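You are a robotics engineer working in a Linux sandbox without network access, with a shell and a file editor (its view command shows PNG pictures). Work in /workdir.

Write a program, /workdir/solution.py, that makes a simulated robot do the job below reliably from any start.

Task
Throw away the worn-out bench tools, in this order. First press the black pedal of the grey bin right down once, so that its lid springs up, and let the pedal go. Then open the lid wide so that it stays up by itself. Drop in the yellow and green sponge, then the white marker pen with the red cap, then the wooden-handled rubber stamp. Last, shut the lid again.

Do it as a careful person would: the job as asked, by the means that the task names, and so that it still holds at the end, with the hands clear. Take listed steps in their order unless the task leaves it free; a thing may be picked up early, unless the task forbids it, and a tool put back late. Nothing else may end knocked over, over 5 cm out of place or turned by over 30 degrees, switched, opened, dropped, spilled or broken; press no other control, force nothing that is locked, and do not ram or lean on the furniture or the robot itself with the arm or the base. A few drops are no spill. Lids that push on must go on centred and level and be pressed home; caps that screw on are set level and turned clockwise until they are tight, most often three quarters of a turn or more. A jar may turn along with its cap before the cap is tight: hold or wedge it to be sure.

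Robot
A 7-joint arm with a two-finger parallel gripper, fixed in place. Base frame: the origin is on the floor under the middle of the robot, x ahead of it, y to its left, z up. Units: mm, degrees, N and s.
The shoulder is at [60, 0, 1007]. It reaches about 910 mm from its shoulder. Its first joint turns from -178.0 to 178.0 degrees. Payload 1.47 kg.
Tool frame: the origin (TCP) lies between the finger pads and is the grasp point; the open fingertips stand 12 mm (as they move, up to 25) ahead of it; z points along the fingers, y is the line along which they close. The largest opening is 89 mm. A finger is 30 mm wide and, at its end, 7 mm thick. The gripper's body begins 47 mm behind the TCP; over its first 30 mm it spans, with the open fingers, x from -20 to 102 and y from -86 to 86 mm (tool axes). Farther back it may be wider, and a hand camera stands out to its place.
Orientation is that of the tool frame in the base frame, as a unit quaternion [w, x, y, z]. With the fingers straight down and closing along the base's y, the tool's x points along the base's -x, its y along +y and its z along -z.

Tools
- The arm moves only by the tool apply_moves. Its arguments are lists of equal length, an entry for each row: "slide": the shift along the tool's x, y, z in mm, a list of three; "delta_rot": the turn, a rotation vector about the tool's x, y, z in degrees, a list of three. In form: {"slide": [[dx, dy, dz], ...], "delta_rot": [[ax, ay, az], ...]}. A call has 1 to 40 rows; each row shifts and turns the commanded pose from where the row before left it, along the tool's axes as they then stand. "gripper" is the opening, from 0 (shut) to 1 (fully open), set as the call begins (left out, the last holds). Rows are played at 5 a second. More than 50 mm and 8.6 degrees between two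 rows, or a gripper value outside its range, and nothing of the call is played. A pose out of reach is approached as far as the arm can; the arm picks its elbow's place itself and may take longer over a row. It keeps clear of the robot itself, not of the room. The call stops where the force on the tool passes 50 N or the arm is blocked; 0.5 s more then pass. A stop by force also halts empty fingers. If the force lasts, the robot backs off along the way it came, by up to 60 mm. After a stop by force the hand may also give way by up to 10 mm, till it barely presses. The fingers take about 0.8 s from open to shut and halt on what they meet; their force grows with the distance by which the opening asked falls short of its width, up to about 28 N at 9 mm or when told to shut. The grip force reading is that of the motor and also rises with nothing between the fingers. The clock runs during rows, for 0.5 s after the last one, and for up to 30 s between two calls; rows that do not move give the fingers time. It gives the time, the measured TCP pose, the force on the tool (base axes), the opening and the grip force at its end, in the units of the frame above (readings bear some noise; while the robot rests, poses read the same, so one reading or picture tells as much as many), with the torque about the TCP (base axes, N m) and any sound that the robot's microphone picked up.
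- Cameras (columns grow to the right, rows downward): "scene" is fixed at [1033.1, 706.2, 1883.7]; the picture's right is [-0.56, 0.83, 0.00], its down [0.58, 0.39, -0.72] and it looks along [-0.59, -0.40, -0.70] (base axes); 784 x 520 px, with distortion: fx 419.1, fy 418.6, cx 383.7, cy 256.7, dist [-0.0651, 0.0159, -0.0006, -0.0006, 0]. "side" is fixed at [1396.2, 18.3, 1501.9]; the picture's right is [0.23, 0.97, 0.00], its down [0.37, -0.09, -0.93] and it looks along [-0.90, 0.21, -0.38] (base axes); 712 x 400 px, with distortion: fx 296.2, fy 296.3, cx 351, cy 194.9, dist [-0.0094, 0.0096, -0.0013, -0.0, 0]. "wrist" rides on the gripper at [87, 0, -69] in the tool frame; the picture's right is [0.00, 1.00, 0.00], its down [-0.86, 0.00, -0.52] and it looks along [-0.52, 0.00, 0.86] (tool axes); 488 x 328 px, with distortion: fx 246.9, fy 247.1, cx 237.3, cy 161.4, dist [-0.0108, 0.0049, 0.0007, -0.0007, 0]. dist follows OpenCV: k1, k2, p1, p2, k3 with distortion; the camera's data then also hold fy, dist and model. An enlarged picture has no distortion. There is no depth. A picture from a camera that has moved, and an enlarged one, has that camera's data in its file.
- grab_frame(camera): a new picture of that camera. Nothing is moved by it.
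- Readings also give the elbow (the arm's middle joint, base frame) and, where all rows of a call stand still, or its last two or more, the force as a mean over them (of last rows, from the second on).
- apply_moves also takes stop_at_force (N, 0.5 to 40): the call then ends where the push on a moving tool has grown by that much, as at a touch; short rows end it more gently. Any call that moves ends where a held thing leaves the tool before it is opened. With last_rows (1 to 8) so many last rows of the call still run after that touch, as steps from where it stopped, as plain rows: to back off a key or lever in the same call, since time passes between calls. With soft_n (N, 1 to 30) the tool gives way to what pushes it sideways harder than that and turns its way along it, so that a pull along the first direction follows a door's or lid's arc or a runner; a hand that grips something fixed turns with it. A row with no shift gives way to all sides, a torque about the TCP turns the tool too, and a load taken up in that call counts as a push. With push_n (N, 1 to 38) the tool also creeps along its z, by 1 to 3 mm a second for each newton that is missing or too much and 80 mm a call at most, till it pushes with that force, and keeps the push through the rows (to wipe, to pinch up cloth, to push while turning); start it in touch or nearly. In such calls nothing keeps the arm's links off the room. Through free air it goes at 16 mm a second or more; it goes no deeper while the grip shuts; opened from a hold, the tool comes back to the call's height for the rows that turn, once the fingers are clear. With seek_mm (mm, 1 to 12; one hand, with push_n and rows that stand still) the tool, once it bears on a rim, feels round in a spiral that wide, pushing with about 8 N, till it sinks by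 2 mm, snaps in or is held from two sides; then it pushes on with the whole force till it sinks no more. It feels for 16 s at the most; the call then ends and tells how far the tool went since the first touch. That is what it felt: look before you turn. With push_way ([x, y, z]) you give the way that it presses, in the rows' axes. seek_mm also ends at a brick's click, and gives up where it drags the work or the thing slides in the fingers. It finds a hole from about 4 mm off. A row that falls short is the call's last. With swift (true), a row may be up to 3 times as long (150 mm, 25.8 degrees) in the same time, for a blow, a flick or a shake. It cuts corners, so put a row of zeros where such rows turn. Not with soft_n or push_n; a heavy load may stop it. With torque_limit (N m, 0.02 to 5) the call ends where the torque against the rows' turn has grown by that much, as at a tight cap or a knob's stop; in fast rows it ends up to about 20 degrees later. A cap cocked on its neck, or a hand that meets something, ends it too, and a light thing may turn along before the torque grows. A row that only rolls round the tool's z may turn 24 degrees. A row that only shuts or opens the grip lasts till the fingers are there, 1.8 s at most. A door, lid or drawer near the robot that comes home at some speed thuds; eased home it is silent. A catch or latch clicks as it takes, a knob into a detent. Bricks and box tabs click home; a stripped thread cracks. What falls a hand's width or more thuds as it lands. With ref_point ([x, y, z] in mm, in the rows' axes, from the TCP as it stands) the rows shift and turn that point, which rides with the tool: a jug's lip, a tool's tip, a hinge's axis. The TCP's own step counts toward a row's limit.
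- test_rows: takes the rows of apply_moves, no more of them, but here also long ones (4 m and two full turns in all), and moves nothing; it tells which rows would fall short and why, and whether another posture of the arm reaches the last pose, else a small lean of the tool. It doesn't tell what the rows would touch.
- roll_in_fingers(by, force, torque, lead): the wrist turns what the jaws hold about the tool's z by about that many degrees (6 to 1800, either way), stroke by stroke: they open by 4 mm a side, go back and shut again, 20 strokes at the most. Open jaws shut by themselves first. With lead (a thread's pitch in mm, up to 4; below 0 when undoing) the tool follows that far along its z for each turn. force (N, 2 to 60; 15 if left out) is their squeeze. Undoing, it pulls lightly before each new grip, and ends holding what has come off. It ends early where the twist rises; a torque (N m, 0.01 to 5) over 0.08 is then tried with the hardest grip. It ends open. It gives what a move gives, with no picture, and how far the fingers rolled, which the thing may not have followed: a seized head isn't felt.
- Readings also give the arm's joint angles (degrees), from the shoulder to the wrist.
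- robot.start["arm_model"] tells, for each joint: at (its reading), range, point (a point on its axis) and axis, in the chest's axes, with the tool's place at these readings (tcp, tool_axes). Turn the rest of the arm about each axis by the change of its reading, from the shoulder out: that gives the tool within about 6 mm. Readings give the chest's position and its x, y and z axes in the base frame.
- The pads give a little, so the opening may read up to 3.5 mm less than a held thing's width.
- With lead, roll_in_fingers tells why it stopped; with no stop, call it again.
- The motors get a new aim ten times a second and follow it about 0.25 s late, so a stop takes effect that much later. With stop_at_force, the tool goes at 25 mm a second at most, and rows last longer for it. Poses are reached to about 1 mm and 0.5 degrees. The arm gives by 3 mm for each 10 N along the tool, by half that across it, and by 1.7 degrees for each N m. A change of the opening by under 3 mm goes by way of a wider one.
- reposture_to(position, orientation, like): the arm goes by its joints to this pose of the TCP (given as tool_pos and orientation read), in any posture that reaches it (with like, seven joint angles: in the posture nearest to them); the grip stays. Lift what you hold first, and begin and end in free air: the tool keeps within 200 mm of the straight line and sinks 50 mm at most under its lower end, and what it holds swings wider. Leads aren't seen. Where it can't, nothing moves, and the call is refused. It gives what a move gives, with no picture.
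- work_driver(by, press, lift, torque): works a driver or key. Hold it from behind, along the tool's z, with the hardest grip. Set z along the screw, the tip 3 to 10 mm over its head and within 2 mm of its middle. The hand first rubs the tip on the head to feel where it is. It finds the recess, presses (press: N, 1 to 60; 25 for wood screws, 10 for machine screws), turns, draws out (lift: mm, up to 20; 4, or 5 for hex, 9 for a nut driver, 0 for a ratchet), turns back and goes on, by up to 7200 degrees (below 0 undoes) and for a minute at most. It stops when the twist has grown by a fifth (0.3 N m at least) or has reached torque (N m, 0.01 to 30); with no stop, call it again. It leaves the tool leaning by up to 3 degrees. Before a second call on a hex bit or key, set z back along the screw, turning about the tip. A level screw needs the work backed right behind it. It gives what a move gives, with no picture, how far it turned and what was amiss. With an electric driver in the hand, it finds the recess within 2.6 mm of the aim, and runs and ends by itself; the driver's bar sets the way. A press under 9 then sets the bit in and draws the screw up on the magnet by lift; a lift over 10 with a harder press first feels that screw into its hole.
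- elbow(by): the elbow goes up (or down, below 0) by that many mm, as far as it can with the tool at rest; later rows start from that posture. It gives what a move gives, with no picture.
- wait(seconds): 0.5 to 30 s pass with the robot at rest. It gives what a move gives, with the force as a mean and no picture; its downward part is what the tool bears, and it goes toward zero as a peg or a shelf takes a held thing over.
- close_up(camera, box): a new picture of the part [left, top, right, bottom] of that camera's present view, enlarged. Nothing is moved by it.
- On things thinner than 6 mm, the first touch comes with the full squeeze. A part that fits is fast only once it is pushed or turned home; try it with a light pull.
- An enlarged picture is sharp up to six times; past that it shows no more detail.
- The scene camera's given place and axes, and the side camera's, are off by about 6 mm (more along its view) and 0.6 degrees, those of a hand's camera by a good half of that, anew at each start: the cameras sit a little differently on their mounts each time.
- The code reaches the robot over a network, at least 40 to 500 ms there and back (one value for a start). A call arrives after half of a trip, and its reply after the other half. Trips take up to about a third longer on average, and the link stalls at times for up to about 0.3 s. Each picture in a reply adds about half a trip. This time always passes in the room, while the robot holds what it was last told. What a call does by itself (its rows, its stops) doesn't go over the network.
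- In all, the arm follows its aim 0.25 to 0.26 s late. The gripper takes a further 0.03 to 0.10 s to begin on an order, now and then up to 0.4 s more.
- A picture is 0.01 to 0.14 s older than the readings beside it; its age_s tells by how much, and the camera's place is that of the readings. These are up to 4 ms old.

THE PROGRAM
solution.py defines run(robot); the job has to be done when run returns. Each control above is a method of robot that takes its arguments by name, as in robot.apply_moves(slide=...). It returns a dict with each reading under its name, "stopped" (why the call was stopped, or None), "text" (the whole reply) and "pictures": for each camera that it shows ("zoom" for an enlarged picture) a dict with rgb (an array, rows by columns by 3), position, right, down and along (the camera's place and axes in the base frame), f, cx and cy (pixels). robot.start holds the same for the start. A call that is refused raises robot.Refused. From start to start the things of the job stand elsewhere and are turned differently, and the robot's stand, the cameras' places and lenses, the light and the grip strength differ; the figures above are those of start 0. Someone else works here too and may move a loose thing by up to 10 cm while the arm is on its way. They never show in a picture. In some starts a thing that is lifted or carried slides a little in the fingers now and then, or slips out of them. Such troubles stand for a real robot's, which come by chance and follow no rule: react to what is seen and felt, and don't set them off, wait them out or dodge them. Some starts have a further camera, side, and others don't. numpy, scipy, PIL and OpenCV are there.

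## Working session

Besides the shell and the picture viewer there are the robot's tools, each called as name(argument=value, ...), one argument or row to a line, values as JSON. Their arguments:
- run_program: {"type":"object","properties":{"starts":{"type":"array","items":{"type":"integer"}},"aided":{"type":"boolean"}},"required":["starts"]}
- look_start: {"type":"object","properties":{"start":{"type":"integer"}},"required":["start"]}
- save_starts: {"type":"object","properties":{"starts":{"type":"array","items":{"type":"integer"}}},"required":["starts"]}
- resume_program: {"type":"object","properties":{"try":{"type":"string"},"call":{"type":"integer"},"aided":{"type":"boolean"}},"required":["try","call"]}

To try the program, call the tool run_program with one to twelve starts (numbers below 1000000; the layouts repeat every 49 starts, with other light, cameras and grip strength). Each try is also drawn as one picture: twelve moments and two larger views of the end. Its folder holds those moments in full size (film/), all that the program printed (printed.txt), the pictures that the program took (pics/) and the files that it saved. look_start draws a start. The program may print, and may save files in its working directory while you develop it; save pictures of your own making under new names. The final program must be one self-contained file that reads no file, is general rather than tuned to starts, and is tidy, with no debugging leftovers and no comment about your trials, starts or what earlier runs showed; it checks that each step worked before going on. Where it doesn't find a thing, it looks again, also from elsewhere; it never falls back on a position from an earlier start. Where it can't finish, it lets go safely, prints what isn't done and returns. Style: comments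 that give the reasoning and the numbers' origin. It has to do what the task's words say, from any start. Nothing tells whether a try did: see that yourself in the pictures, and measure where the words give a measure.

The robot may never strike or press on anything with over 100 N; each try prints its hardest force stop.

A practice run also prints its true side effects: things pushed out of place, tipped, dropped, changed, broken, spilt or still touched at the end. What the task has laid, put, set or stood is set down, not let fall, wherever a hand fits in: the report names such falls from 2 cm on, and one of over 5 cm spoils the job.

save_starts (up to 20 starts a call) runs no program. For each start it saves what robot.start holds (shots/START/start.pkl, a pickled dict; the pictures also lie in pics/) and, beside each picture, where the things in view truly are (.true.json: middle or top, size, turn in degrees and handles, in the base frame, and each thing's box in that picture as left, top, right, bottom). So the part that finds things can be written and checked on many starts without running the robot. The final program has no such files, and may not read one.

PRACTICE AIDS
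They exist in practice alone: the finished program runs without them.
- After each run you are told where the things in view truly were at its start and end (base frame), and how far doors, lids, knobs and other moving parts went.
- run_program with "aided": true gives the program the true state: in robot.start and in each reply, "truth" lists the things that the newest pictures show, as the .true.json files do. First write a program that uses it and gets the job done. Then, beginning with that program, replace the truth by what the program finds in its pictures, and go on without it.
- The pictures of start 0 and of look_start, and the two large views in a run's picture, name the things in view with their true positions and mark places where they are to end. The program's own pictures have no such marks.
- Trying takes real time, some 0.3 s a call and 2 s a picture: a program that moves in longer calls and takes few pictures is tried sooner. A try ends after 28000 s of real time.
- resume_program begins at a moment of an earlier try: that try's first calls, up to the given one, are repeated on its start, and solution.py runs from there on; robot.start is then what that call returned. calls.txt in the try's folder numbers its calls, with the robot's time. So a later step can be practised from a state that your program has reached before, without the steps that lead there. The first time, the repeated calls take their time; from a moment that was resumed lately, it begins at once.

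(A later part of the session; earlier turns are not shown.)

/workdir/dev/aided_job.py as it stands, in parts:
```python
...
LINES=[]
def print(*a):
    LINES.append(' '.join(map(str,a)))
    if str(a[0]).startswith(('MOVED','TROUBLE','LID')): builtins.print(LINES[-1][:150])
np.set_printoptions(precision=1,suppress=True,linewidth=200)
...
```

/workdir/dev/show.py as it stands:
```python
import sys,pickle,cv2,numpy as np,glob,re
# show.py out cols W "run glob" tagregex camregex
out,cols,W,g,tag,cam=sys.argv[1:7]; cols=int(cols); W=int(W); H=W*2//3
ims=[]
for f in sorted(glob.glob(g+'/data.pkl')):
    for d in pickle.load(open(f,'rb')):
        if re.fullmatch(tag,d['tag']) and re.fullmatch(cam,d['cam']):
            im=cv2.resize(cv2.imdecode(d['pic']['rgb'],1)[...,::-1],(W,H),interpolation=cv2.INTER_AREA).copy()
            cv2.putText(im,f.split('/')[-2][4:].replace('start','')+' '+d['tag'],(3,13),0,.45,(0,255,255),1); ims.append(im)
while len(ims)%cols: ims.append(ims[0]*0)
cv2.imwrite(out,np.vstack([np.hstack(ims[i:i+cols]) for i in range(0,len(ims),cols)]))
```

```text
   shut repos 206.9 [ 196.9  607.8 1343.3] F [-0.3, 0.5, -0.1] w 62.1 [ 71  -5   6  95 -12  24  32] ('dq', array([-4.6, -0. ,  4.4,  0.1,  0.6, -0.3, -0.4]), array([-0.5,  0.2, -0.2]))   -0.0 94.0
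   shut wait 208.2 [ 197.   607.7 1343.4] F [0.1, 0.2, -0.7] w 62.1 [ 71  -5   6  95 -12  24  32]    -0.0 94.0
   shut apply 213.1 [ 253.7  632.9 1301.4] F [0.5, 0.3, -0.6] w 62.1 [69  0  3 96 -2 17 20]    -0.0 94.0
   shut apply 216.3 [ 285.9  551.7 1291.3] F [0.3, 0.8, 0.7] w 62.1 [ 71 -11  -3 108  32  21  16]    -0.0 68.0
   shut apply 222.3 [ 449.   419.1 1181.5] F [0.8, -0.8, -1.4] w 62.1 [ 60  17 -46  95  90 101 -20]    -0.0 8.3
   shut apply 225.7 [ 452.1  411.3 1123.3] F [0.5, 0.8, -1.4] w 62.1 [ 55  22 -42 102  96 107 -30]    -0.0 -0.0
   shut apply 227.6 [ 483.6  349.4 1123.9] F [1.0, -0.2, -0.3] w 62.1 [ 47  26 -45  99  95 117 -30]    -0.0 -0.0

start 409: the program ran to its end; ended at 277 s after 141 calls; force stops 0; side effects: none; picture: runs/008_start409/film.png
truly, at the start (base frame, mm): pedal middle [325.0, 326.0, 799.0], turned to -0.0 degrees (shut 0.0, open 6.0); pedal bin lid middle [471.0, 355.0, 1123.0], turned to -0.0 degrees (shut 0.0, open 94.0); sponge middle [452.0, 116.0, 776.0]; marker pen middle [310.0, 100.0, 769.0], turned -90.0 degrees; rubber stamp middle [486.0, -51.0, 799.0], turned -154.0 degrees
truly, at the end (base frame, mm): pedal middle [325.0, 326.0, 799.0], turned to -0.0 degrees (shut 0.0, open 6.0); pedal bin lid middle [471.0, 355.0, 1123.0], turned to -0.0 degrees (shut 0.0, open 94.0); sponge middle [469.0, 363.0, 800.0]; marker pen middle [418.0, 342.0, 821.0], turned 44.0 degrees; rubber stamp middle [491.0, 305.0, 817.0], turned -73.0 degrees; pedal bin middle [472.0, 355.0, 932.0], turned -79.0 degrees
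truly, parts that move: pedal turns from 0 (shut) to 6 (open) degrees: -0 at the start, -0 to 6.5 on the way, -0 at the end; pedal bin lid turns from 0 (shut) to 94 (open) degrees: -0 at the start, -0 to 94 on the way, -0 at the end
, 0.6, -0.7] w 31.5 [ 62  -4 -28  83 -21  86 -27] ('dq', array([-4.9,  0.3,  4.4, -0.1,  0.7, -0.1, -0.5]), array([0.1, 0. , 0.7]))   -0.0 94.0
   rubber_carry repos 225.2 [ 461.8  353.5 1211.5] F [0.0, -0.6, -0.3] w 31.5 [42  4 -1 75  0 85  0] ('dq', array([ 1. ,  0.3, -1. , -0.4, -0. ,  0.3,  0. ]), array([0.5, 0.5, 0.1]))   -0.0 94.0
   rubber_carry wait 226.7 [ 461.9  353.1 1211.6] F [-0.1, -0.5, -1.3] w 31.5 [42  4 -1 75  0 85  0]    -0.0 94.0
   rubber_carry apply 230.4 [ 461.3  354.  1035. ] F [0.1, 0.4, -0.2] w 30.4 [ 41   0   0 111   0  54   0]    -0.0 94.0
   rubber_carry apply 233.3 [ 461.4  353.9 1034.9] F [0.7, 0.0, 0.4] w 88.7 [ 41   0   0 111   0  54   0]    -0.0 94.0
   rubber_carry apply 236.0 [ 460.2  351.8 1211.7] F [-0.3, 0.1, 0.3] w 88.7 [40  3  1 77  0 84  0]    -0.0 94.0
   rubber_in repos 239.4 [ 413.2  373.3 1140.3] F [0.0, -0.2, -1.0] w 88.7 [ 53   8   4  80 -24  93 108] ('dq', array([-4.5,  0. ,  5. , -0.1, -0.6,  0.3,  0.4]), array([0.2, 0.7, 0.1]))   -0.0 94.0
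   rubber_in wait 240.8 [ 413.3  373.2 1140.4] F [-0.4, 0.1, -0.5] w 88.7 [ 53   8   4  80 -24  93 108]    -0.0 94.0
   shut apply 244.1 [ 413.3  373.2 1140.3] F [-0.3, 0.5, 0.3] w 61.9 [ 53   8   4  80 -24  93 108]    -0.0 94.0
   shut repos 247.7 [ 446.3  306.2 1266.2] F [1.7, 0.2, 0.4] w 61.9 [ 71   4 -29  65  -9  98  31] ('dq', array([-3.3, -0.2,  3.7, -0. , -0.6,  0.1,  0.3]), array([-0.4, -0.3,  0.4]))   -0.0 94.0
   shut repos 250.3 [ 503.7  254.1 1356.4] F [1.2, -0.5, -0.5] w 61.9 [ 70  -4 -43  69  11  81 -33] ('dq', array([-4.1,  0.7,  3.3, -0.4,  0.9,  0.5, -0.2]), array([-0.1,  0.7,  0.2]))   -0.0 94.0
   shut repos 252.4 [ 632.1  258.1 1355.5] F [0.4, 0.6, -0.5] w 61.9 [ 48  14 -40  57  32  70 -75] ('dq', array([-3. , -0.4,  4.1, -0.2, -1.3, -0.2,  0.4]), array([ 0.4,  0.2, -0.4]))   -0.0 94.0
   shut wait 254.0 [ 631.9  258.1 1356. ] F [0.6, 0.3, -0.5] w 61.9 [ 48  14 -40  57  32  70 -75]    -0.0 94.0
   shut apply 259.6 [ 617.8  303.9 1298. ] F [-1.2, -0.1, -0.8] w 61.9 [ 59   6 -38  76  21  54 -71]    -0.0 94.0
   shut apply 263.2 [ 534.2  282.8 1298.1] F [-0.5, 0.3, -0.7] w 61.9 [ 65 -16 -28  99  -9  45 -66]    -0.0 68.5
   shut apply 269.7 [ 344.6  329.5 1184.9] F [0.3, -0.4, -0.9] w 61.9 [ 49 -34  12 133 -46  50 -18]    -0.0 9.3
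   shut apply 273.4 [ 336.2  327.4 1127.7] F [0.4, 0.2, -1.2] w 61.9 [ 44 -37  19 145 -60  42   0]   thud -0.0 -0.0
   shut apply 275.4 [ 268.   314.7 1127.4] F [-0.2, 0.2, -1.1] w 61.9 [ 51 -46  24 148 -51  51  -2]    -0.0 -0.0

start 459: the program ran to its end; ended at 231 s after 143 calls; force stops 0; side effects: none; picture: runs/008_start459/film.png
truly, at the start (base frame, mm): pedal middle [502.0, 495.0, 799.0], turned to -0.0 degrees (shut 0.0, open 6.0); pedal bin lid middle [366.0, 555.0, 1123.0], turned to -0.0 degrees (shut 0.0, open 94.0); sponge middle [410.0, 218.0, 776.0]; marker pen middle [260.0, 250.0, 769.0], turned -90.0 degrees; rubber stamp middle [619.0, 38.0, 799.0], turned 16.0 degrees
truly, at the end (base frame, mm): pedal middle [502.0, 495.0, 799.0], turned to -0.0 degrees (shut 0.0, open 6.0); pedal bin lid middle [366.0, 555.0, 1123.0], turned to -0.0 degrees (shut 0.0, open 94.0); sponge middle [374.0, 558.0, 800.0]; marker pen middle [398.0, 577.0, 825.0], turned -112.0 degrees; rubber stamp middle [304.0, 501.0, 806.0], turned 106.0 degrees; pedal bin middle [365.0, 555.0, 932.0], turned 66.0 degrees; adhesive strip middle [691.0, 458.0, 762.0], its own corners [[664.0, 474.0, 762.0], [662.0, 444.0, 762.0], [718.0, 442.0, 762.0], [720.0, 472.0, 762.0]], 100% lying open; insert tray middle [703.0, 486.0, 767.0], turned -97.0 degrees; warranty card middle [707.0, 492.0, 763.0], its own corners [[733.0, 533.0, 763.0], [670.0, 524.0, 763.0], [680.0, 452.0, 763.0], [743.0, 461.0, 763.0]], 100% lying open; short battery middle [749.0, 246.0, 821.0], turned -126.0 degrees; phone battery middle [740.0, 230.0, 825.0], turned -134.0 degrees; phone battery middle [712.0, 211.0, 821.0], turned 142.0 degrees; short battery middle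 [745.0, 247.0, 807.0], turned -120.0 degrees; phone battery middle [714.0, 210.0, 816.0], turned 145.0 degrees; front filled anti-static bag middle [666.0, 631.0, 764.0]; phone battery middle [710.0, 207.0, 807.0], turned 150.0 degrees
truly, parts that move: pedal turns from 0 (shut) to 6 (open) degrees: -0 at the start, -0 to 6.5 on the way, -0 at the end; pedal bin lid turns from 0 (shut) to 94 (open) degrees: -0 at the start, -0 to 94 on the way, -0 at the end
2] w 31.3 [ 29  10   7  62  14  89 -36] ('dq', array([-1.6,  0.1,  1.9,  0. , -0.5, -0.1,  0.3]), array([ 0. ,  0.6, -0.4]))   -0.0 94.0
   rubber_carry repos 188.2 [ 376.2  549.6 1211.3] F [0.3, 0.4, 0.2] w 31.3 [58 11  2 74  0 64  0] ('dq', array([-1.8,  0.1,  2.1, -0.1, -0.8,  0.1,  0.4]), array([ 0.5, -0.6, -0.1]))   -0.0 94.0
   rubber_carry wait 189.4 [ 376.2  549.7 1211.3] F [1.0, 1.8, 0.2] w 31.3 [58 11  2 74  0 64  0]    -0.0 94.0
   rubber_carry apply 193.1 [ 375.2  550.3 1064.7] F [-0.5, 0.2, -0.3] w 31.3 [ 56   8   3 101   0  39  -1]    -0.0 94.0
   rubber_carry apply 195.6 [ 375.2  550.4 1064.8] F [0.9, -0.1, -0.1] w 88.7 [ 56   8   3 101   0  39  -1]   thud -0.0 94.0
   rubber_carry apply 197.8 [ 375.6  550.5 1211.1] F [-0.2, 0.0, -0.5] w 88.7 [56 11  4 74  0 64  0]    -0.0 94.0
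   rubber_in repos 199.4 [ 325.6  480.6 1135.8] F [0.1, -0.3, -0.5] w 88.7 [ 55  -8   5 109   1  49   0] ('dq', array([-5.6, -0.3,  5.2,  0.3,  1. , -0.2, -0.7]), array([-0.5, -0.5,  0.1]))   -0.0 94.0
   rubber_in wait 200.7 [ 326.   481.  1136.1] F [-0.7, -0.5, 0.7] w 88.7 [ 55  -7   5 108   1  49   0]    -0.0 94.0
   shut apply 202.9 [ 325.9  481.  1136.1] F [0.7, 0.8, -0.1] w 61.9 [ 55  -7   5 108   1  49   0]    -0.0 94.0
   shut repos 205.2 [ 366.   437.2 1341.5] F [1.2, -0.9, -0.4] w 61.9 [ 83 -22 -25 106  10  35  -7] ('dq', array([-2.7,  0.7,  2. , -0.4,  1.9,  0.5, -1.2]), array([0.3, 0.1, 0.5]))   -0.0 94.0
   shut repos 207.2 [ 257.7  505.1 1414.2] F [0.1, 0.2, -1.0] w 61.9 [ 85 -15 -16  91   9  41  -4] ('dq', array([-0.3, -0.1,  0. ,  0.1,  0.1, -0.1, -0.3]), array([ 1.3, -1.4,  0.7]))   -0.0 94.0
   shut repos 209.4 [ 215.7  575.1 1444.8] F [-0.1, 0.1, -0.3] w 61.9 [ 86   1 -14  65  10  53  -6] ('dq', array([ 9. , -0.2, -9.4,  0.2,  0.5, -0.1, -0.1]), array([ 0.2, -1.1,  0.6]))   -0.0 94.0
   shut wait 210.7 [ 215.8  575.2 1444.6] F [0.4, -0.2, 0.2] w 61.9 [ 86   1 -14  65  10  53  -6]    -0.0 94.0
   shut apply 215.3 [ 235.2  608.2 1380.1] F [1.2, -0.7, 0.0] w 61.9 [ 85   1 -13  77  12  42 -10]    -0.0 94.0
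   shut apply 219.6 [ 344.7  560.  1365.2] F [-0.2, 0.4, -0.6] w 61.9 [ 67   8 -20  67  49  64 -13]    -0.0 62.3
   shut apply 225.6 [ 500.8  489.1 1183.8] F [1.1, 0.3, -1.5] w 61.9 [ 33  40 -15  57  89 104 -13]    -0.0 8.5
   shut apply 228.9 [ 509.1  486.1 1125.1] F [-0.4, 0.6, -1.1] w 61.9 [ 32  44 -14  64  94 106 -18]   thud -0.0 -0.0
   shut apply 230.6 [ 563.7  442.4 1125.7] F [-0.1, -0.2, -0.1] w 61.9 [ 23  56 -13  45  96 111 -11]    -0.0 -0.0

start 509: the program ran to its end; ended at 211 s after 139 calls; force stops 0; side effects: none; picture: runs/008_start509/film.png
truly, at the start (base frame, mm): pedal middle [386.0, -481.0, 799.0], turned to -0.0 degrees (shut 0.0, open 6.0); pedal bin lid middle [507.0, -394.0, 1123.0], turned to -0.0 degrees (shut 0.0, open 94.0); sponge middle [100.0, -657.0, 776.0]; marker pen middle [219.0, -502.0, 769.0], turned -135.0 degrees; rubber stamp middle [334.0, -588.0, 799.0], turned 131.0 degrees
truly, at the end (base frame, mm): pedal middle [386.0, -481.0, 799.0], turned to -0.0 degrees (shut 0.0, open 6.0); pedal bin lid middle [507.0, -394.0, 1123.0], turned to -0.0 degrees (shut 0.0, open 94.0); sponge middle [506.0, -414.0, 800.0]; marker pen middle [512.0, -479.0, 794.0], turned -177.0 degrees; rubber stamp middle [488.0, -399.0, 837.0], turned -110.0 degrees; pedal bin middle [508.0, -393.0, 932.0], turned -54.0 degrees; warranty card middle [304.0, -771.0, 760.0], its own corners [[297.0, -723.0, 760.0], [256.0, -772.0, 760.0], [311.0, -818.0, 760.0], [352.0, -769.0, 760.0]], 100% lying open
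truly, parts that move: pedal turns from 0 (shut) to 6 (open) degrees: -0 at the start, -0 to 6.5 on the way, -0 at the end; pedal bin lid turns from 0 (shut) to 94 (open) degrees: -0 at the start, -0 to 94 on the way, -0 at the end
82] ('dq', array([ 7.2,  2. , -4.7, -0.3, -2.8, -0.3,  2.4]), array([ 0.5, -0.2,  0.7]))   -0.0 94.0
   rubber_carry repos 168.5 [ 499.1 -400.1 1212. ] F [-0.1, -0.3, -0.7] w 31.4 [-42  19   0  55   0  90 -31] ('dq', array([ 0.1,  0. , -0.1, -0.1,  0. ,  0.1,  0. ]), array([ 0.3, -0.1,  0.6]))   -0.0 94.0
   rubber_carry wait 169.6 [ 499.2 -400.1 1211.8] F [-0.3, 0.7, -0.9] w 31.4 [-42  19   0  55   0  90 -31]    -0.0 94.0
   rubber_carry apply 172.5 [ 498.4 -400.9 1034.9] F [-0.1, 0.1, -0.8] w 30.4 [-41  10   0  97   0  57 -31]    -0.0 94.0
   rubber_carry apply 174.9 [ 498.5 -400.8 1034.8] F [1.1, 0.1, -0.5] w 88.3 [-41  10   0  97   0  57 -31]   thud -0.0 94.0
   rubber_carry apply 177.2 [ 498.5 -400.8 1210.9] F [0.7, 0.0, -1.0] w 87.7 [-41  19  -1  55   1  89 -31]    -0.0 94.0
   rubber_in repos 179.5 [ 448.8 -411.5 1140.8] F [-0.3, 0.2, -0.1] w 88.2 [ -57   20    0   64   24   95 -104] ('dq', array([ 0.3, -0.1, -0.5,  0.2,  0.3, -0.2, -0.2]), array([ 0.2, -0.2,  0.6]))   -0.0 94.0
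   rubber_in wait 180.6 [ 449.  -411.5 1140.4] F [-0.7, -0.5, 0.5] w 88.2 [ -57   20    0   64   24   95 -104]    -0.0 94.0
   shut apply 182.6 [ 449.  -411.5 1140.4] F [0.0, -0.7, -0.4] w 62.5 [ -57   20    0   64   24   95 -104]    -0.0 94.0
   shut repos 186.6 [ 418.7 -370.4 1299.5] F [0.4, 0.0, 0.2] w 62.5 [-35   0  -5  68 -11  87   5] ('dq', array([ 3.6,  0. , -3.5, -0.1,  0.1,  0. , -0.1]), array([0.5, 0.4, 0.3]))   -0.0 94.0
   shut repos 188.8 [ 529.5 -251.6 1447. ] F [0.3, -0.5, -0.1] w 62.5 [-24   0   3  59 -17  73  38] ('dq', array([ 0.3, -0. , -0.4,  0.3,  0. , -0.3, -0. ]), array([ 0.1, -1.3, -0.5]))   -0.0 94.0
   shut repos 190.1 [ 602.  -275.8 1442.9] F [0.1, 0.1, 0.1] w 62.5 [-25   5   3  60 -17  56  22] ('dq', array([-1.1,  0.2,  1.3, -0.2, -0.1,  0.3,  0.2]), array([-0. , -1. , -1.3]))   -0.0 94.0
   shut wait 191.2 [ 601.9 -275.7 1443. ] F [0.2, -0.1, 0.5] w 62.5 [-25   5   3  60 -17  56  22]    -0.0 94.0
   shut apply 196.3 [ 620.7 -307.4 1381.2] F [0.7, -0.4, 0.1] w 62.5 [-27   3   1  74 -17  43  23]    -0.0 94.0
   shut apply 199.5 [ 523.3 -379.  1368.4] F [0.1, 0.1, 0.1] w 62.5 [-41   3  -7  69  30  63   9]    -0.0 73.1
   shut apply 205.3 [ 389.4 -479.7 1184.9] F [-0.9, 0.4, -1.0] w 62.5 [-75  36 -10  62  81 117 -14]    -0.0 8.9
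   shut apply 208.6 [ 384.4 -484.2 1125.9] F [-0.3, 0.2, -0.7] w 62.5 [-76  40  -8  69  84 119 -22]    -0.0 -0.0
   shut apply 210.3 [ 327.1 -525.5 1126. ] F [-0.8, 0.1, 0.3] w 62.5 [-84  51  -7  52  86 125 -16]    -0.0 -0.0

start 559: the program ran to its end; ended at 234 s after 145 calls; force stops 0; side effects: none; picture: runs/008_start559/film.png
truly, at the start (base frame, mm): pedal middle [665.0, 336.0, 799.0], turned to -0.0 degrees (shut 0.0, open 6.0); pedal bin lid middle [544.0, 422.0, 1123.0], turned to -0.0 degrees (shut 0.0, open 94.0); sponge middle [615.0, 94.0, 776.0]; marker pen middle [410.0, 100.0, 769.0], turned -90.0 degrees; rubber stamp middle [493.0, 160.0, 799.0], turned -149.0 degrees
truly, at the end (base frame, mm): pedal middle [666.0, 336.0, 799.0], turned to -0.0 degrees (shut 0.0, open 6.0); pedal bin lid middle [544.0, 422.0, 1123.0], turned to -0.0 degrees (shut 0.0, open 94.0); sponge middle [562.0, 425.0, 800.0]; marker pen middle [591.0, 389.0, 816.0], turned -172.0 degrees; rubber stamp middle [525.0, 342.0, 824.0], turned 173.0 degrees; pedal bin middle [543.0, 423.0, 932.0], turned 55.0 degrees; adhesive strip middle [841.0, 308.0, 762.0], its own corners [[814.0, 324.0, 762.0], [812.0, 294.0, 762.0], [868.0, 292.0, 762.0], [870.0, 322.0, 762.0]], 100% lying open; insert tray middle [853.0, 336.0, 767.0], turned -97.0 degrees; phone battery middle [890.0, 80.0, 825.0], turned -134.0 degrees; phone battery middle [862.0, 61.0, 821.0], turned 142.0 degrees; warranty card middle [857.0, 342.0, 763.0], its own corners [[883.0, 383.0, 763.0], [820.0, 374.0, 763.0], [830.0, 302.0, 763.0], [893.0, 311.0, 763.0]], 100% lying open; adhesive strip middle [862.0, 362.0, 762.0], its own corners [[832.0, 372.0, 762.0], [837.0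, 342.0, 762.0], [892.0, 352.0, 762.0], [887.0, 382.0, 762.0]], 100% lying open; phone battery middle [860.0, 57.0, 807.0], turned 150.0 degrees; phone battery middle [860.0, 53.0, 794.0], turned 159.0 degrees; insert tray middle [977.0, 343.0, 807.0], turned -94.0 degrees; black blister tray middle [1026.0, 12.0, 998.0], turned -118.0 degrees
truly, parts that move: pedal turns from 0 (shut) to 6 (open) degrees: -0 at the start, -0 to 6.5 on the way, -0 at the end; pedal bin lid turns from 0 (shut) to 94 (open) degrees: -0 at the start, -0 to 94 on the way, -0 at the end
8   1  85  -8  92 -43] ('dq', array([ 0.7,  0.2, -0.4, -0.1, -0.4,  0.2,  0.3]), array([0.1, 0.1, 0.3]))   -0.0 94.0
   rubber_carry repos 190.4 [ 552.1  416.9 1211.5] F [0.6, 1.0, -0.8] w 29.6 [  8  17  40  70 -14  66   6] ('dq', array([ 0.9, -0.2, -1.3,  0.1,  0.4, -0.2, -0.1]), array([-0.2,  0.4,  0.1]))   -0.0 94.0
   rubber_carry wait 191.7 [ 552.   416.7 1211.4] F [-0.2, 0.2, -0.1] w 29.6 [  8  17  40  70 -14  66   6]    -0.0 94.0
   rubber_carry apply 194.7 [ 552.7  416.  1065.8] F [0.3, -0.7, -0.9] w 29.6 [  4  13  39  98 -13  40   7]    -0.0 94.0
   rubber_carry apply 197.2 [ 552.5  415.9 1065.8] F [0.2, 0.2, 0.3] w 88.8 [  4  13  39  98 -12  40   6]   thud -0.0 94.0
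   rubber_carry apply 199.4 [ 553.3  416.7 1211.5] F [-0.6, -0.3, -0.5] w 88.8 [ 10  17  39  70 -13  66   5]    -0.0 94.0
   rubber_in repos 201.7 [ 513.3  346.6 1186.8] F [0.1, -0.7, 0.3] w 88.8 [ 24   5   4  82  21  74 -59] ('dq', array([-4.1,  0.2,  4.4, -0.3, -0.7,  0.2,  0.2]), array([ 0.3, -0.3, -0. ]))   -0.0 94.0
   rubber_in wait 202.9 [ 513.2  347.  1187. ] F [-0.5, 0.6, 0.7] w 88.8 [ 24   5   4  82  20  74 -59]    -0.0 94.0
   shut apply 205.7 [ 513.2  347.  1187. ] F [-1.1, -0.3, -0.7] w 62.1 [ 24   5   4  82  20  74 -59]    -0.0 94.0
   shut repos 207.8 [ 474.9  305.3 1395.6] F [-0.5, -0.7, -0.4] w 62.1 [ 23  -9   4  75  20  69 -42] ('dq', array([-4.9, -0. ,  4. , -0.1,  1.2,  0.3, -0.6]), array([-0. , -0.5,  0.9]))   -0.0 94.0
   shut repos 209.1 [ 368.1  367.9 1411.4] F [0.2, 0.6, 0.1] w 62.1 [ 44 -18   1  84   8  63 -42] ('dq', array([-1.2, -0. ,  1. ,  0.1,  0.4, -0.1, -0.1]), array([-0.4,  0.5, -0. ]))   -0.0 94.0
   shut repos 210.6 [ 400.8  474.3 1444.3] F [-0.3, 0.1, -0.5] w 62.1 [ 45   0   2  65  22  58 -19] ('dq', array([-3.8,  0.4,  3.9, -0.8, -0.4,  0.6,  0.3]), array([0.4, 0.5, 0.1]))   -0.0 94.0
   shut wait 211.9 [ 400.3  473.6 1444.8] F [0.6, -0.4, -0.1] w 62.1 [ 45   0   2  65  22  57 -19]    -0.0 94.0
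   shut apply 216.7 [ 426.9  502.5 1379.5] F [0.2, 0.8, -0.6] w 62.1 [ 45   0   3  77  25  45 -24]    -0.0 94.0
   shut apply 220.4 [ 522.1  431.1 1363.2] F [-0.5, -0.1, -0.4] w 62.1 [ 34   4  -3  77  57  55 -28]    -0.0 69.7
   shut apply 227.1 [ 658.9  329.9 1183. ] F [0.2, -1.1, -0.8] w 62.1 [ 19  23 -11  85  94  76 -25]    -0.0 8.4
   shut apply 231.2 [ 665.7  325.  1123.6] F [-0.6, -1.0, -0.7] w 62.1 [ 16  27  -9  89 100  80 -27]    -0.0 -0.0
   shut apply 233.0 [ 695.2  261.1 1123. ] F [0.1, 0.3, 0.6] w 62.1 [ 12  32 -13  82  99  88 -24]    -0.0 -0.0
```

save_starts(
  starts=[49,50,51,54,58,59,60,61,62,63,64,65,66,67,68,69,70,71,72,73],
)

```text
shots/49: start.pkl, pics/000_scene.true.json, pics/000_wrist.true.json, pics/000_side.true.json
shots/50: start.pkl, pics/000_scene.true.json, pics/000_wrist.true.json, pics/000_side.true.json
shots/51: start.pkl, pics/000_scene.true.json, pics/000_wrist.true.json, pics/000_side.true.json
shots/54: start.pkl, pics/000_scene.true.json, pics/000_wrist.true.json, pics/000_side.true.json
shots/58: start.pkl, pics/000_scene.true.json, pics/000_wrist.true.json, pics/000_side.true.json
shots/59: start.pkl, pics/000_scene.true.json, pics/000_wrist.true.json, pics/000_side.true.json
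shots/60: start.pkl, pics/000_scene.true.json, pics/000_wrist.true.json, pics/000_side.true.json
shots/61: start.pkl, pics/000_scene.true.json, pics/000_wrist.true.json, pics/000_side.true.json
shots/62: start.pkl, pics/000_scene.true.json, pics/000_wrist.true.json, pics/000_side.true.json
shots/63: start.pkl, pics/000_scene.true.json, pics/000_wrist.true.json, pics/000_side.true.json
shots/64: start.pkl, pics/000_scene.true.json, pics/000_wrist.true.json, pics/000_side.true.json
shots/65: start.pkl, pics/000_scene.true.json, pics/000_wrist.true.json, pics/000_side.true.json
shots/66: start.pkl, pics/000_scene.true.json, pics/000_wrist.true.json, pics/000_side.true.json
shots/67: start.pkl, pics/000_scene.true.json, pics/000_wrist.true.json, pics/000_side.true.json
shots/68: start.pkl, pics/000_scene.true.json, pics/000_wrist.true.json, pics/000_side.true.json
shots/69: start.pkl, pics/000_scene.true.json, pics/000_wrist.true.json, pics/000_side.true.json
shots/70: start.pkl, pics/000_scene.true.json, pics/000_wrist.true.json, pics/000_side.true.json
shots/71: start.pkl, pics/000_scene.true.json, pics/000_wrist.true.json, pics/000_side.true.json
shots/72: start.pkl, pics/000_scene.true.json, pics/000_wrist.true.json, pics/000_side.true.json
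shots/73: start.pkl, pics/000_scene.true.json, pics/000_wrist.true.json, pics/000_side.true.json
```

```bash
cd /workdir && grep -E "STOP|SHORT|MOVED|TROUBLE|REFUS" runs/008_start*/printed.txt | cut -c1-200; sed -i 's/^def print(\*a):/def print(*a,**k):/; s/if str(a\[0\]).startswith((/if k or str(a[0]).startswith((/' dev/aided_job.py; sed -i 's/LINES\[-1\]\[:150\]/LINES[-1][:250]/' dev/aided_job.py; OMP_NUM_THREADS=1 python dev/mock.py "[9,22]" && cp dev/aided_full.py solution.py && echo built
```

```text
runs/008_start107/printed.txt:   marker_carry repos 127.1 [ 445.9 -191.1 1228.7] F [-0.8, -0.4, 0.9] w 0.1 [ -48  -13   18   89    2   90 -117] ('dq', array([ 3.3,  0.5, -2.3, -0.6, -1. ,  0.4,  0.7])
runs/008_start107/printed.txt:TROUBLE it slipped out of the fingers {'name': 'marker pen', 'centre': [371.0, -331.0, 769.0], 'size': [135.0, 20.0, 18.0], 'yaw': 56.0, 'tilt': 162, 'foot_top_z': [756.0
runs/008_start308/printed.txt:   rubber_at apply 166.1 [397.7 269.3 938.4] F [-0.3, 0.5, 2.4] w 0.0 [  35   -5    2  127    0   57 -112]  STOP stopped in row 10: the held thing left the tool; the comm
runs/008_start308/printed.txt:TROUBLE no hold {'name': 'rubber stamp', 'centre': [396.0, 266.0, 799.0], 'size': [62.0, 32.0, 78.0], 'yaw': -111.0, 'tilt': 0, 'foot_top_z': [760.0, 838.0], 'handles': [
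9 12s 37 press:n243 d1.3 c0.0 r24 dq15 | open:n190 d0.0 c0.0 r40 dq10 | shut:n293 d1.1 c0.0 r28 dq15  
22 14s 38 press:n180 d1.4 c0.0 r23 dq14 | open:n95 d0.5 c0.0 r32 dq14 | shut:n220 d1.3 c0.1 r20 dq15  
built
```

```bash
cd /workdir && grep -B3 -A1 -E "STOP" runs/008_start107/printed.txt runs/008_start308/printed.txt -h | sed 's/(.dq.*))//' | cut -c1-330
```

```text
   marker_at apply 120.2 [ 255.5 -255.1  789.1] F [-1.1, 0.0, -1.8] w 16.7 [-50  -6  -2 159   0  27 -96]    -0.0 94.0
   marker_at apply 122.8 [ 255.  -254.2  929.4] F [1.1, 0.5, -0.2] w 16.7 [-51 -27   0 149   0  58 -97]    -0.0 94.0
   marker_carry repos 125.0 [ 263.8 -250.2  989.1] F [-0.5, 0.7, -0.6] w 16.7 [-52 -16  -3 128   6  83 -87]    -0.0 94.0
   marker_carry repos 127.1 [ 445.9 -191.1 1228.7] F [-0.8, -0.4, 0.9] w 0.1 [ -48  -13   18   89    2   90 -117]  STOP the held thing left the tool; the commanded pose is now the measured one thud -0.0 94.0
   marker_carry wait 128.2 [ 445.7 -191.4 1228.3] F [0.1, -1.5, -1.0] w 0.1 [ -48  -13   18   89    2   90 -117]    -0.0 94.0
--
   rubber_near wait 155.4 [396.6 268.1 913.1] F [0.6, -0.1, 0.3] w 88.9 [  37   -3    1  130    0   53 -111]    -0.0 94.0
   rubber_near apply 160.5 [396.9 268.5 823.8] F [-0.9, 0.0, 0.9] w 88.9 [  36    6    1  136    0   38 -111]    -0.0 94.0
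   rubber_at apply 163.6 [397.  268.5 824.1] F [-0.1, 1.0, -0.1] w 31.1 [  36    6    1  136    0   38 -111]    -0.0 94.0
   rubber_at apply 166.1 [397.7 269.3 938.4] F [-0.3, 0.5, 2.4] w 0.0 [  35   -5    2  127    0   57 -112]  STOP stopped in row 10: the held thing left the tool; the commanded pose is now the measured one  -0.0 94.0
   rubber_at wait 167.3 [396.1 268.  935.7] F [-1.2, -0.8, -0.6] w 0.0 [  35   -5    2  128    0   57 -112]    -0.0 94.0
```

run_program(
  starts=[610,660,710,760,811,861,911,961],
  aided=true,
)

```text
start 610: the program ran to its end; ended at 234 s after 157 calls; force stops 0; side effects: none; picture: runs/010_start610/film.png
truly, at the start (base frame, mm): pedal middle [458.0, 479.0, 799.0], turned to -0.0 degrees (shut 0.0, open 6.0); pedal bin lid middle [352.0, 584.0, 1123.0], turned to -0.0 degrees (shut 0.0, open 94.0); sponge middle [231.0, 69.0, 776.0]; marker pen middle [260.0, 250.0, 769.0], turned -90.0 degrees; rubber stamp middle [392.0, 94.0, 799.0], turned -137.0 degrees
truly, at the end (base frame, mm): pedal middle [458.0, 480.0, 799.0], turned to -0.0 degrees (shut 0.0, open 6.0); pedal bin lid middle [352.0, 584.0, 1123.0], turned to -0.0 degrees (shut 0.0, open 94.0); sponge middle [290.0, 610.0, 817.0]; marker pen middle [401.0, 652.0, 793.0], turned 140.0 degrees; rubber stamp middle [295.0, 534.0, 800.0], turned 31.0 degrees
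truly, parts that move: pedal turns from 0 (shut) to 6 (open) degrees: -0 at the start, -0 to 6.5 on the way, -0 at the end; pedal bin lid turns from 0 (shut) to 94 (open) degrees: -0 at the start, -0 to 94 on the way, -0 at the end

start 660: the program ran to its end; ended at 234 s after 154 calls; force stops 0; side effects: none; picture: runs/010_start660/film.png
truly, at the start (base frame, mm): pedal middle [293.0, 522.0, 799.0], turned to -0.0 degrees (shut 0.0, open 6.0); pedal bin lid middle [171.0, 608.0, 1123.0], turned to -0.0 degrees (shut 0.0, open 94.0); sponge middle [426.0, 286.0, 776.0]; marker pen middle [219.0, 290.0, 769.0], turned -45.0 degrees; rubber stamp middle [315.0, 422.0, 799.0], turned 125.0 degrees
truly, at the end (base frame, mm): pedal middle [293.0, 522.0, 799.0], turned to -0.0 degrees (shut 0.0, open 6.0); pedal bin lid middle [171.0, 608.0, 1123.0], turned to -0.0 degrees (shut 0.0, open 94.0); sponge middle [175.0, 617.0, 800.0]; marker pen middle [165.0, 684.0, 793.0], turned 14.0 degrees; rubber stamp middle [222.0, 570.0, 800.0], turned 120.0 degrees
truly, parts that move: pedal turns from 0 (shut) to 6 (open) degrees: -0 at the start, -0 to 6.5 on the way, -0 at the end; pedal bin lid turns from 0 (shut) to 94 (open) degrees: -0 at the start, -0 to 94 on the way, -0 at the end

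start 710: the program ran to its end; ended at 272 s after 156 calls; force stops 0; side effects: none; picture: runs/010_start710/film.png
truly, at the start (base frame, mm): pedal middle [273.0, 445.0, 799.0], turned to -0.0 degrees (shut 0.0, open 6.0); pedal bin lid middle [158.0, 540.0, 1123.0], turned to -0.0 degrees (shut 0.0, open 94.0); sponge middle [405.0, 213.0, 776.0]; marker pen middle [219.0, 290.0, 769.0], turned -45.0 degrees; rubber stamp middle [434.0, 324.0, 799.0], turned -8.0 degrees
truly, at the end (base frame, mm): pedal middle [273.0, 445.0, 799.0], turned to -0.0 degrees (shut 0.0, open 6.0); pedal bin lid middle [159.0, 540.0, 1123.0], turned to -0.0 degrees (shut 0.0, open 94.0); sponge middle [169.0, 547.0, 800.0]; marker pen middle [139.0, 582.0, 824.0], turned -61.0 degrees; rubber stamp middle [196.0, 467.0, 831.0], turned -75.0 degrees
truly, parts that move: pedal turns from 0 (shut) to 6 (open) degrees: -0 at the start, -0 to 6.5 on the way, -0 at the end; pedal bin lid turns from 0 (shut) to 94 (open) degrees: -0 at the start, -0 to 94 on the way, -0 at the end

start 760: the program ran to its end; ended at 249 s after 166 calls; force stops 0; side effects: none; picture: runs/010_start760/film.png
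truly, at the start (base frame, mm): pedal middle [291.0, 451.0, 799.0], turned to -0.0 degrees (shut 0.0, open 6.0); pedal bin lid middle [435.0, 488.0, 1123.0], turned to -0.0 degrees (shut 0.0, open 94.0); sponge middle [287.0, 269.0, 776.0]; marker pen middle [310.0, 100.0, 769.0], turned -90.0 degrees; rubber stamp middle [489.0, -22.0, 799.0], turned 105.0 degrees
truly, at the end (base frame, mm): pedal middle [291.0, 451.0, 799.0], turned to -0.0 degrees (shut 0.0, open 6.0); pedal bin lid middle [435.0, 488.0, 1123.0], turned to -0.0 degrees (shut 0.0, open 94.0); sponge middle [429.0, 495.0, 800.0]; marker pen middle [431.0, 557.0, 792.0], turned -15.0 degrees; rubber stamp middle [468.0, 544.0, 824.0], turned -104.0 degrees
truly, parts that move: pedal turns from 0 (shut) to 6 (open) degrees: -0 at the start, -0 to 6.5 on the way, -0 at the end; pedal bin lid turns from 0 (shut) to 94 (open) degrees: -0 at the start, -0 to 94 on the way, -0 at the end

start 811: the program crashed; ended at 231 s after 161 calls; force stops 0; side effects: none; picture: runs/010_start811/film.png
truly, at the start (base frame, mm): pedal middle [223.0, 393.0, 799.0], turned to -0.0 degrees (shut 0.0, open 6.0); pedal bin lid middle [273.0, 534.0, 1123.0], turned to -0.0 degrees (shut 0.0, open 94.0); sponge middle [660.0, 28.0, 776.0]; marker pen middle [431.0, 148.0, 769.0], turned -45.0 degrees; rubber stamp middle [472.0, 358.0, 799.0], turned -130.0 degrees
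truly, at the end (base frame, mm): pedal middle [223.0, 393.0, 799.0], turned to -0.0 degrees (shut 0.0, open 6.0); pedal bin lid middle [322.0, 674.0, 1234.0], turned to 94.0 degrees (shut 0.0, open 94.0); sponge middle [274.0, 539.0, 800.0]; waste bin top [273.0, 535.0, 784.0], turned -19.0 degrees; marker pen middle [352.0, 560.0, 792.0], turned -69.0 degrees; rubber stamp middle [230.0, 466.0, 811.0], turned 148.0 degrees
truly, parts that move: pedal turns from 0 (shut) to 6 (open) degrees: -0 at the start, -0 to 6.5 on the way, -0 at the end; pedal bin lid turns from 0 (shut) to 94 (open) degrees: -0 at the start, -0 to 94 on the way, 94 at the end
Traceback (most recent call last):
  File "solution.py", line 651, in run
    try: job(robot)
         ~~~^^^^^^^
  File "solution.py", line 712, in job
    robot.tag='shut'; P,R=arm.approach(ways_to_shut(B,arm.lid),shutting(arm.lid),FORK,False); pic()
                          ~~~~~~~~~~~~^^^^^^^^^^^^^^^^^^^^^^^^^^^^^^^^^^^^^^^^^^^^^^^^^^^^^^
  File "solution.py", line 411, in approach
    raise Trouble("the arm finds no clear way there")
<run_path>.Trouble: the arm finds no clear way there

start 861: the program ran to its end; ended at 237 s after 159 calls; force stops 0; side effects: none; picture: runs/010_start861/film.png
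truly, at the start (base frame, mm): pedal middle [235.0, 436.0, 799.0], turned to -0.0 degrees (shut 0.0, open 6.0); pedal bin lid middle [221.0, 584.0, 1123.0], turned to -0.0 degrees (shut 0.0, open 94.0); sponge middle [482.0, 315.0, 776.0]; marker pen middle [290.0, 290.0, 769.0], turned -45.0 degrees; rubber stamp middle [621.0, 447.0, 799.0], turned -64.0 degrees
truly, at the end (base frame, mm): pedal middle [235.0, 436.0, 799.0], turned to -0.0 degrees (shut 0.0, open 6.0); pedal bin lid middle [221.0, 585.0, 1123.0], turned to -0.0 degrees (shut 0.0, open 94.0); sponge middle [223.0, 584.0, 800.0]; marker pen middle [243.0, 622.0, 823.0], turned -81.0 degrees; rubber stamp middle [237.0, 519.0, 800.0], turned 113.0 degrees
truly, parts that move: pedal turns from 0 (shut) to 6 (open) degrees: -0 at the start, -0 to 6.5 on the way, -0 at the end; pedal bin lid turns from 0 (shut) to 94 (open) degrees: -0 at the start, -0 to 94 on the way, -0 at the end

start 911: the program ran to its end; ended at 283 s after 175 calls; force stops 0; side effects: none; picture: runs/010_start911/film.png
truly, at the start (base frame, mm): pedal middle [272.0, 275.0, 799.0], turned to -0.0 degrees (shut 0.0, open 6.0); pedal bin lid middle [283.0, 423.0, 1123.0], turned to -0.0 degrees (shut 0.0, open 94.0); sponge middle [556.0, -81.0, 776.0]; marker pen middle [431.0, 78.0, 769.0], turned -45.0 degrees; rubber stamp middle [767.0, 210.0, 799.0], turned -37.0 degrees
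truly, at the end (base frame, mm): pedal middle [272.0, 275.0, 799.0], turned to -0.0 degrees (shut 0.0, open 6.0); pedal bin lid middle [283.0, 423.0, 1123.0], turned to -0.0 degrees (shut 0.0, open 94.0); sponge middle [292.0, 426.0, 800.0]; marker pen middle [240.0, 357.0, 792.0], turned -30.0 degrees; rubber stamp middle [316.0, 446.0, 837.0], turned -106.0 degrees
truly, parts that move: pedal turns from 0 (shut) to 6 (open) degrees: -0 at the start, -0 to 6.5 on the way, -0 at the end; pedal bin lid turns from 0 (shut) to 94 (open) degrees: -0 at the start, -0 to 94 on the way, -0 at the end
TROUBLE no hold {'name': 'marker pen', 'centre': [482.0, 48.0, 768.0], 'size': [135.0, 20.0, 18.0], 'yaw': -45.0, 'tilt': 145, 'foot_top_z': [754.0, 782.0]}

start 961: the program ran to its end; ended at 224 s after 154 calls; force stops 0; side effects: none; picture: runs/010_start961/film.png
truly, at the start (base frame, mm): pedal middle [464.0, 483.0, 799.0], turned to -0.0 degrees (shut 0.0, open 6.0); pedal bin lid middle [332.0, 552.0, 1123.0], turned to -0.0 degrees (shut 0.0, open 94.0); sponge middle [385.0, -4.0, 776.0]; marker pen middle [260.0, 250.0, 769.0], turned -90.0 degrees; rubber stamp middle [468.0, 200.0, 799.0], turned 9.0 degrees
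truly, at the end (base frame, mm): pedal middle [464.0, 483.0, 799.0], turned to -0.0 degrees (shut 0.0, open 6.0); pedal bin lid middle [332.0, 552.0, 1123.0], turned to -0.0 degrees (shut 0.0, open 94.0); sponge middle [338.0, 558.0, 800.0]; marker pen middle [415.0, 551.0, 793.0], turned -91.0 degrees; rubber stamp middle [310.0, 473.0, 830.0], turned 71.0 degrees
truly, parts that move: pedal turns from 0 (shut) to 6 (open) degrees: -0 at the start, -0 to 6.5 on the way, -0 at the end; pedal bin lid turns from 0 (shut) to 94 (open) degrees: -0 at the start, -0 to 94 on the way, -0 at the end
```

```bash
cd /workdir && tail -22 runs/010_start811/log.txt | cut -c1-330; echo; grep -E "marker_(far|near|at)|TROUB|MOVED" runs/010_start911/log.txt | sed 's/(.dq.*))//' | cut -c1-170 | head -16;  grep -h -E "thud" runs/010_start*/log.txt | grep -v _carry | cut -c1-60; grep -c REFUS runs/010_start*/log.txt
```

```text
   rubber_in wait 209.3 [ 308.5  484.5 1140.6] F [-0.1, 0.4, 0.3] w 88.8 [  48   15    4   72   23   94 -105]    -0.0 94.0
   shut apply 211.4 [ 308.5  484.5 1140.6] F [0.4, -1.1, 0.0] w 62.0 [  48   15    4   72   23   94 -105]    -0.0 94.0
   shut repos 214.0 [ 426.   500.1 1234. ] F [-0.7, 0.2, 0.6] w 62.0 [ 20  20  13  80  79  87 -56] ('dq', array([-1. , -0.2,  1.4,  0.4, -0.3, -0.5,  0.1]), array([-0.4, -0. , -0.3]))   -0.0 94.0
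   shut repos 215.8 [ 454.7  527.  1240.1] F [-0.7, 0.6, -0.8] w 62.0 [21 31 14 69 83 87 -1] ('dq', array([ 0.5, -0. , -0.6,  0.1,  0.2,  0.1, -0.1]), array([-0.6,  0.4, -0.4]))   -0.0 94.0
REFUSED reposture_to it found no way there; nothing moved {'position': [479.0648054237264, 602.3681783069435, 1260.7596891213318], 'orientation': [-0.3351427600673871, 0.6133938680582196, -0.38351800272673886, -0.6036068543244706], 'like': [36.45632360326596, 47.38669074637272, 0.10627705885681848, 38.80652587348962, 86.72043807
   shut wait 216.9 [ 454.8  526.9 1240. ] F [-0.3, -0.5, 0.4] w 62.0 [21 30 14 69 83 87 -2]    -0.0 94.0
REFUSED reposture_to it found no way there; nothing moved {'position': [478.5805046416373, 601.2978214503469, 1244.0286016983778], 'orientation': [0.2929540178763489, -0.40997613207062983, 0.4122184207566684, 0.7590609251775431], 'like': [37.89780620407015, 37.67572313755619, 0.019250633168155673, 68.09462182504186, 112.21099450
   shut wait 218.0 [ 454.8  526.8 1240. ] F [-1.0, -0.2, -0.4] w 62.0 [21 30 14 69 83 87 -2]    -0.0 94.0
REFUSED reposture_to it found no way there; nothing moved {'position': [479.0648054237265, 602.3681783069435, 1260.7596891213318], 'orientation': [-0.3351427600673873, 0.6133938680582197, -0.3835180027267388, -0.6036068543244703], 'like': [50.21364713256233, 50.94688280868186, -41.094012858052395, 39.829036005830005, 118.6394818
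   shut wait 219.2 [ 454.8  526.9 1240. ] F [-0.3, 0.4, 0.4] w 62.0 [21 30 14 69 83 87 -2]    -0.0 94.0
REFUSED reposture_to it found no way there; nothing moved {'position': [478.58050464163625, 601.2978214503466, 1244.0286016983782], 'orientation': [0.29295401787634856, -0.40997613207062983, 0.41221842075666865, 0.7590609251775431], 'like': [14.71488380126516, 43.65748255232825, 41.46733975883478, 67.33054649810617, 88.685984351
   shut wait 220.3 [ 454.8  526.9 1240. ] F [-0.6, 0.1, -0.2] w 62.0 [21 30 14 69 83 87 -2]    -0.0 94.0
REFUSED reposture_to it found no way there; nothing moved {'position': [479.0648054237266, 602.368178306943, 1260.759689121332], 'orientation': [-0.33514276006738686, 0.6133938680582197, -0.38351800272673875, -0.6036068543244705], 'like': [22.75978237546542, 50.73343947631932, 40.461429536380194, 40.28228384931262, 54.8764829041
   shut wait 221.4 [ 454.8  526.9 1240. ] F [0.3, 0.5, 0.8] w 62.0 [21 30 14 69 83 87 -2]    -0.0 94.0
REFUSED reposture_to it found no way there; nothing moved {'position': [479.0648054237264, 602.3681783069435, 1260.7596891213318], 'orientation': [-0.3351427600673871, 0.6133938680582196, -0.38351800272673886, -0.6036068543244706], 'like': [36.45632360326596, 47.38669074637272, 0.10627705885681848, 38.80652587348962, 86.72043807
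   shut wait 222.5 [ 454.8  526.9 1240. ] F [0.7, 0.4, 0.2] w 62.0 [21 30 14 69 83 87 -2]    -0.0 94.0
REFUSED reposture_to it found no way there; nothing moved {'position': [479.0648054237265, 602.3681783069435, 1260.7596891213323], 'orientation': [-0.6036068543244705, 0.3835180027267387, 0.6133938680582194, 0.33514276006738736], 'like': [50.21985347260869, 50.933517166261964, -41.09464676990163, 39.84022498452873, 118.633853323
   shut wait 223.6 [ 454.8  526.9 1240. ] F [0.0, 0.9, 0.5] w 62.0 [21 30 14 69 83 87 -2]    -0.0 94.0
   shut repos 226.6 [ 380.9  438.5 1476.4] F [0.0, 0.2, 0.3] w 62.0 [ 60 -13 -14  88  63  42  -7] ('dq', array([-1.7,  0.2,  1.4, -0.2,  0.2,  0.6, -0.1]), array([-0.4,  0.4, -0.1]))   -0.0 94.0
   shut repos 229.4 [ 327.5  389.4 1498.2] F [-0.1, 0.1, 0.6] w 62.0 [ 72 -12 -12  66  -3  68 -48] ('dq', array([-3.7,  0. ,  2.5,  0.4,  1.5, -0.4, -0.6]), array([0.1, 0.2, 0. ]))   -0.0 94.0
REFUSED reposture_to it found no way there; nothing moved {'position': [180.2951838515478, 711.0219713923921, 1328.9676027533221], 'orientation': [0.6800947572877012, -0.16138100293031152, 0.7051909441279987, 0.11888240123269499], 'like': [98.22665558971948, 38.418774228231484, -0.2040314445788738, 43.52859155489409, -85.0355695
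   shut wait 230.5 [ 327.4  389.4 1498.3] F [-0.9, 0.2, -0.2] w 62.0 [ 72 -12 -12  66  -3  68 -48]    -0.0 94.0

   marker_far repos 143.1 [ 312.7  413.1 1187.6] F [-0.4, -0.4, 0.6] w 88.8 [  56    8    0   69    4  103 -139]    -0.0 94.0
   marker_far repos 144.8 [ 389.8  176.1 1145. ] F [-0.5, -0.5, -0.1] w 88.8 [  14  -21    0  111   21   89 -128]    -0.0 94.0
   marker_far repos 146.2 [431.1  77.9 989.5] F [0.3, -0.8, 0.6] w 88.8 [  12  -18    0  131    0   66 -123]    -0.0 94.0
   marker_far wait 147.4 [430.7  78.3 989. ] F [0.1, 0.2, 0.1] w 88.8 [  12  -18    0  131    0   66 -123]    -0.0 94.0
   marker_near repos 149.4 [430.4  78.2 878.4] F [0.4, 1.1, 0.3] w 88.8 [  12   -9    0  143    0   46 -123]    -0.0 94.0
   marker_near wait 150.6 [430.7  78.5 879. ] F [0.4, -0.4, -1.1] w 88.8 [  12  -10    0  143    0   46 -123]    -0.0 94.0
   marker_near apply 155.8 [431.9  77.7 789.8] F [-0.1, 0.4, 0.1] w 88.8 [  12    3    0  147    0   29 -123]    -0.0 94.0
   marker_at apply 159.3 [432.2  76.8 793. ] F [-1.9, -1.9, 6.7] w 0.3 [  12    2    0  147    0   29 -123]    -0.0 94.0
   marker_at apply 162.0 [431.9  78.5 929.9] F [-0.2, 0.5, 0.3] w 0.3 [  12  -14    0  138    0   56 -123]    -0.0 94.0
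TROUBLE no hold {'name': 'marker pen', 'centre': [482.0, 48.0, 768.0], 'size': [135.0, 20.0, 18.0], 'yaw': -45.0, 'tilt': 145, 'foot_top_z': [754.0, 782.0]}
   marker_far apply 165.5 [432.   78.5 929.6] F [-0.1, -0.2, -1.1] w 88.7 [  12  -14    0  138    0   56 -123]    -0.0 94.0
   marker_far repos 167.0 [482.7  47.9 988.8] F [-0.3, -0.4, -0.5] w 88.7 [  10   -9   -4  123    0   66 -128]    -0.0 94.0
   marker_far wait 168.2 [482.4  48.4 988.8] F [0.0, -0.2, -0.3] w 88.7 [  10   -9   -4  123    0   66 -128]    -0.0 94.0
   marker_near repos 170.4 [481.7  48.1 879.3] F [-0.6, -0.9, 0.1] w 88.7 [  10   -1   -4  134    0   47 -128]    -0.0 94.0
   marker_near wait 171.6 [482.   48.  878.8] F [0.4, -0.8, 0.7] w 88.7 [  10   -1   -4  134    0   47 -128]    -0.0 94.0
   marker_near apply 176.9 [481.5  48.8 789.7] F [0.3, 0.3, -0.4] w 88.7 [  10    9   -3  138    1   32 -128]    -0.0 94.0
   press apply 32.5 [470.  468.4 825.4] F [-1.1, -2.3, 4.5] 
   press apply 37.8 [313.8 516.5 825.1] F [-0.7, -2.2, 5.4] 
   press apply 44.0 [293.6 438.  824.8] F [-1.4, -3.8, 8.0] 
   press apply 47.6 [228.2 370.  829.6] F [0.4, 0.3, 0.0] w 
   press apply 34.9 [479.8 466.4 825.1] F [-0.6, -1.5, 6.5] 
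   shut apply 217.6 [ 468.5  473.1 1122.7] F [0.2, 0.9, -1.2
runs/010_start610/log.txt:0
runs/010_start660/log.txt:0
runs/010_start710/log.txt:0
runs/010_start760/log.txt:2
runs/010_start811/log.txt:8
runs/010_start861/log.txt:0
runs/010_start911/log.txt:0
runs/010_start961/log.txt:0
```

```bash
cd /workdir && grep -B1 REFUS runs/010_start760/log.txt | cut -c1-150; python dev/show.py dev/m1.png 3 400 runs/010_start911 'marker_(near|at|carry)' 'wrist'; python - <<'E'
import cv2,numpy as np
a=cv2.imread('runs/010_start811/film.png')[600:,:1200]; b=cv2.imread('dev/m1.png')[:266]
cv2.imwrite('dev/m.png',np.vstack([a,b]))
E
```

```text
   shut repos 214.7 [ 454.9  325.  1348.3] F [-0.1, 0.3, 0.2] w 62.0 [ 24   5 -11  68  60  99 119] ('dq', array([ 2.1,  0.2, -2.5, -0.2,  0.3,  0.3, -
REFUSED reposture_to it found no way there; nothing moved {'position': [616.0734926722837, 366.2763163483503, 1328.383477749254], 'orientation': [0.48
   shut wait 215.9 [ 454.7  325.1 1348.5] F [-1.0, 0.7, 0.4] w 62.0 [ 24   5 -11  68  60  99 119]    -0.0 94.0
REFUSED reposture_to it found no way there; nothing moved {'position': [616.0734926722836, 366.2763163483503, 1328.3834777492546], 'orientation': [0.4
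```

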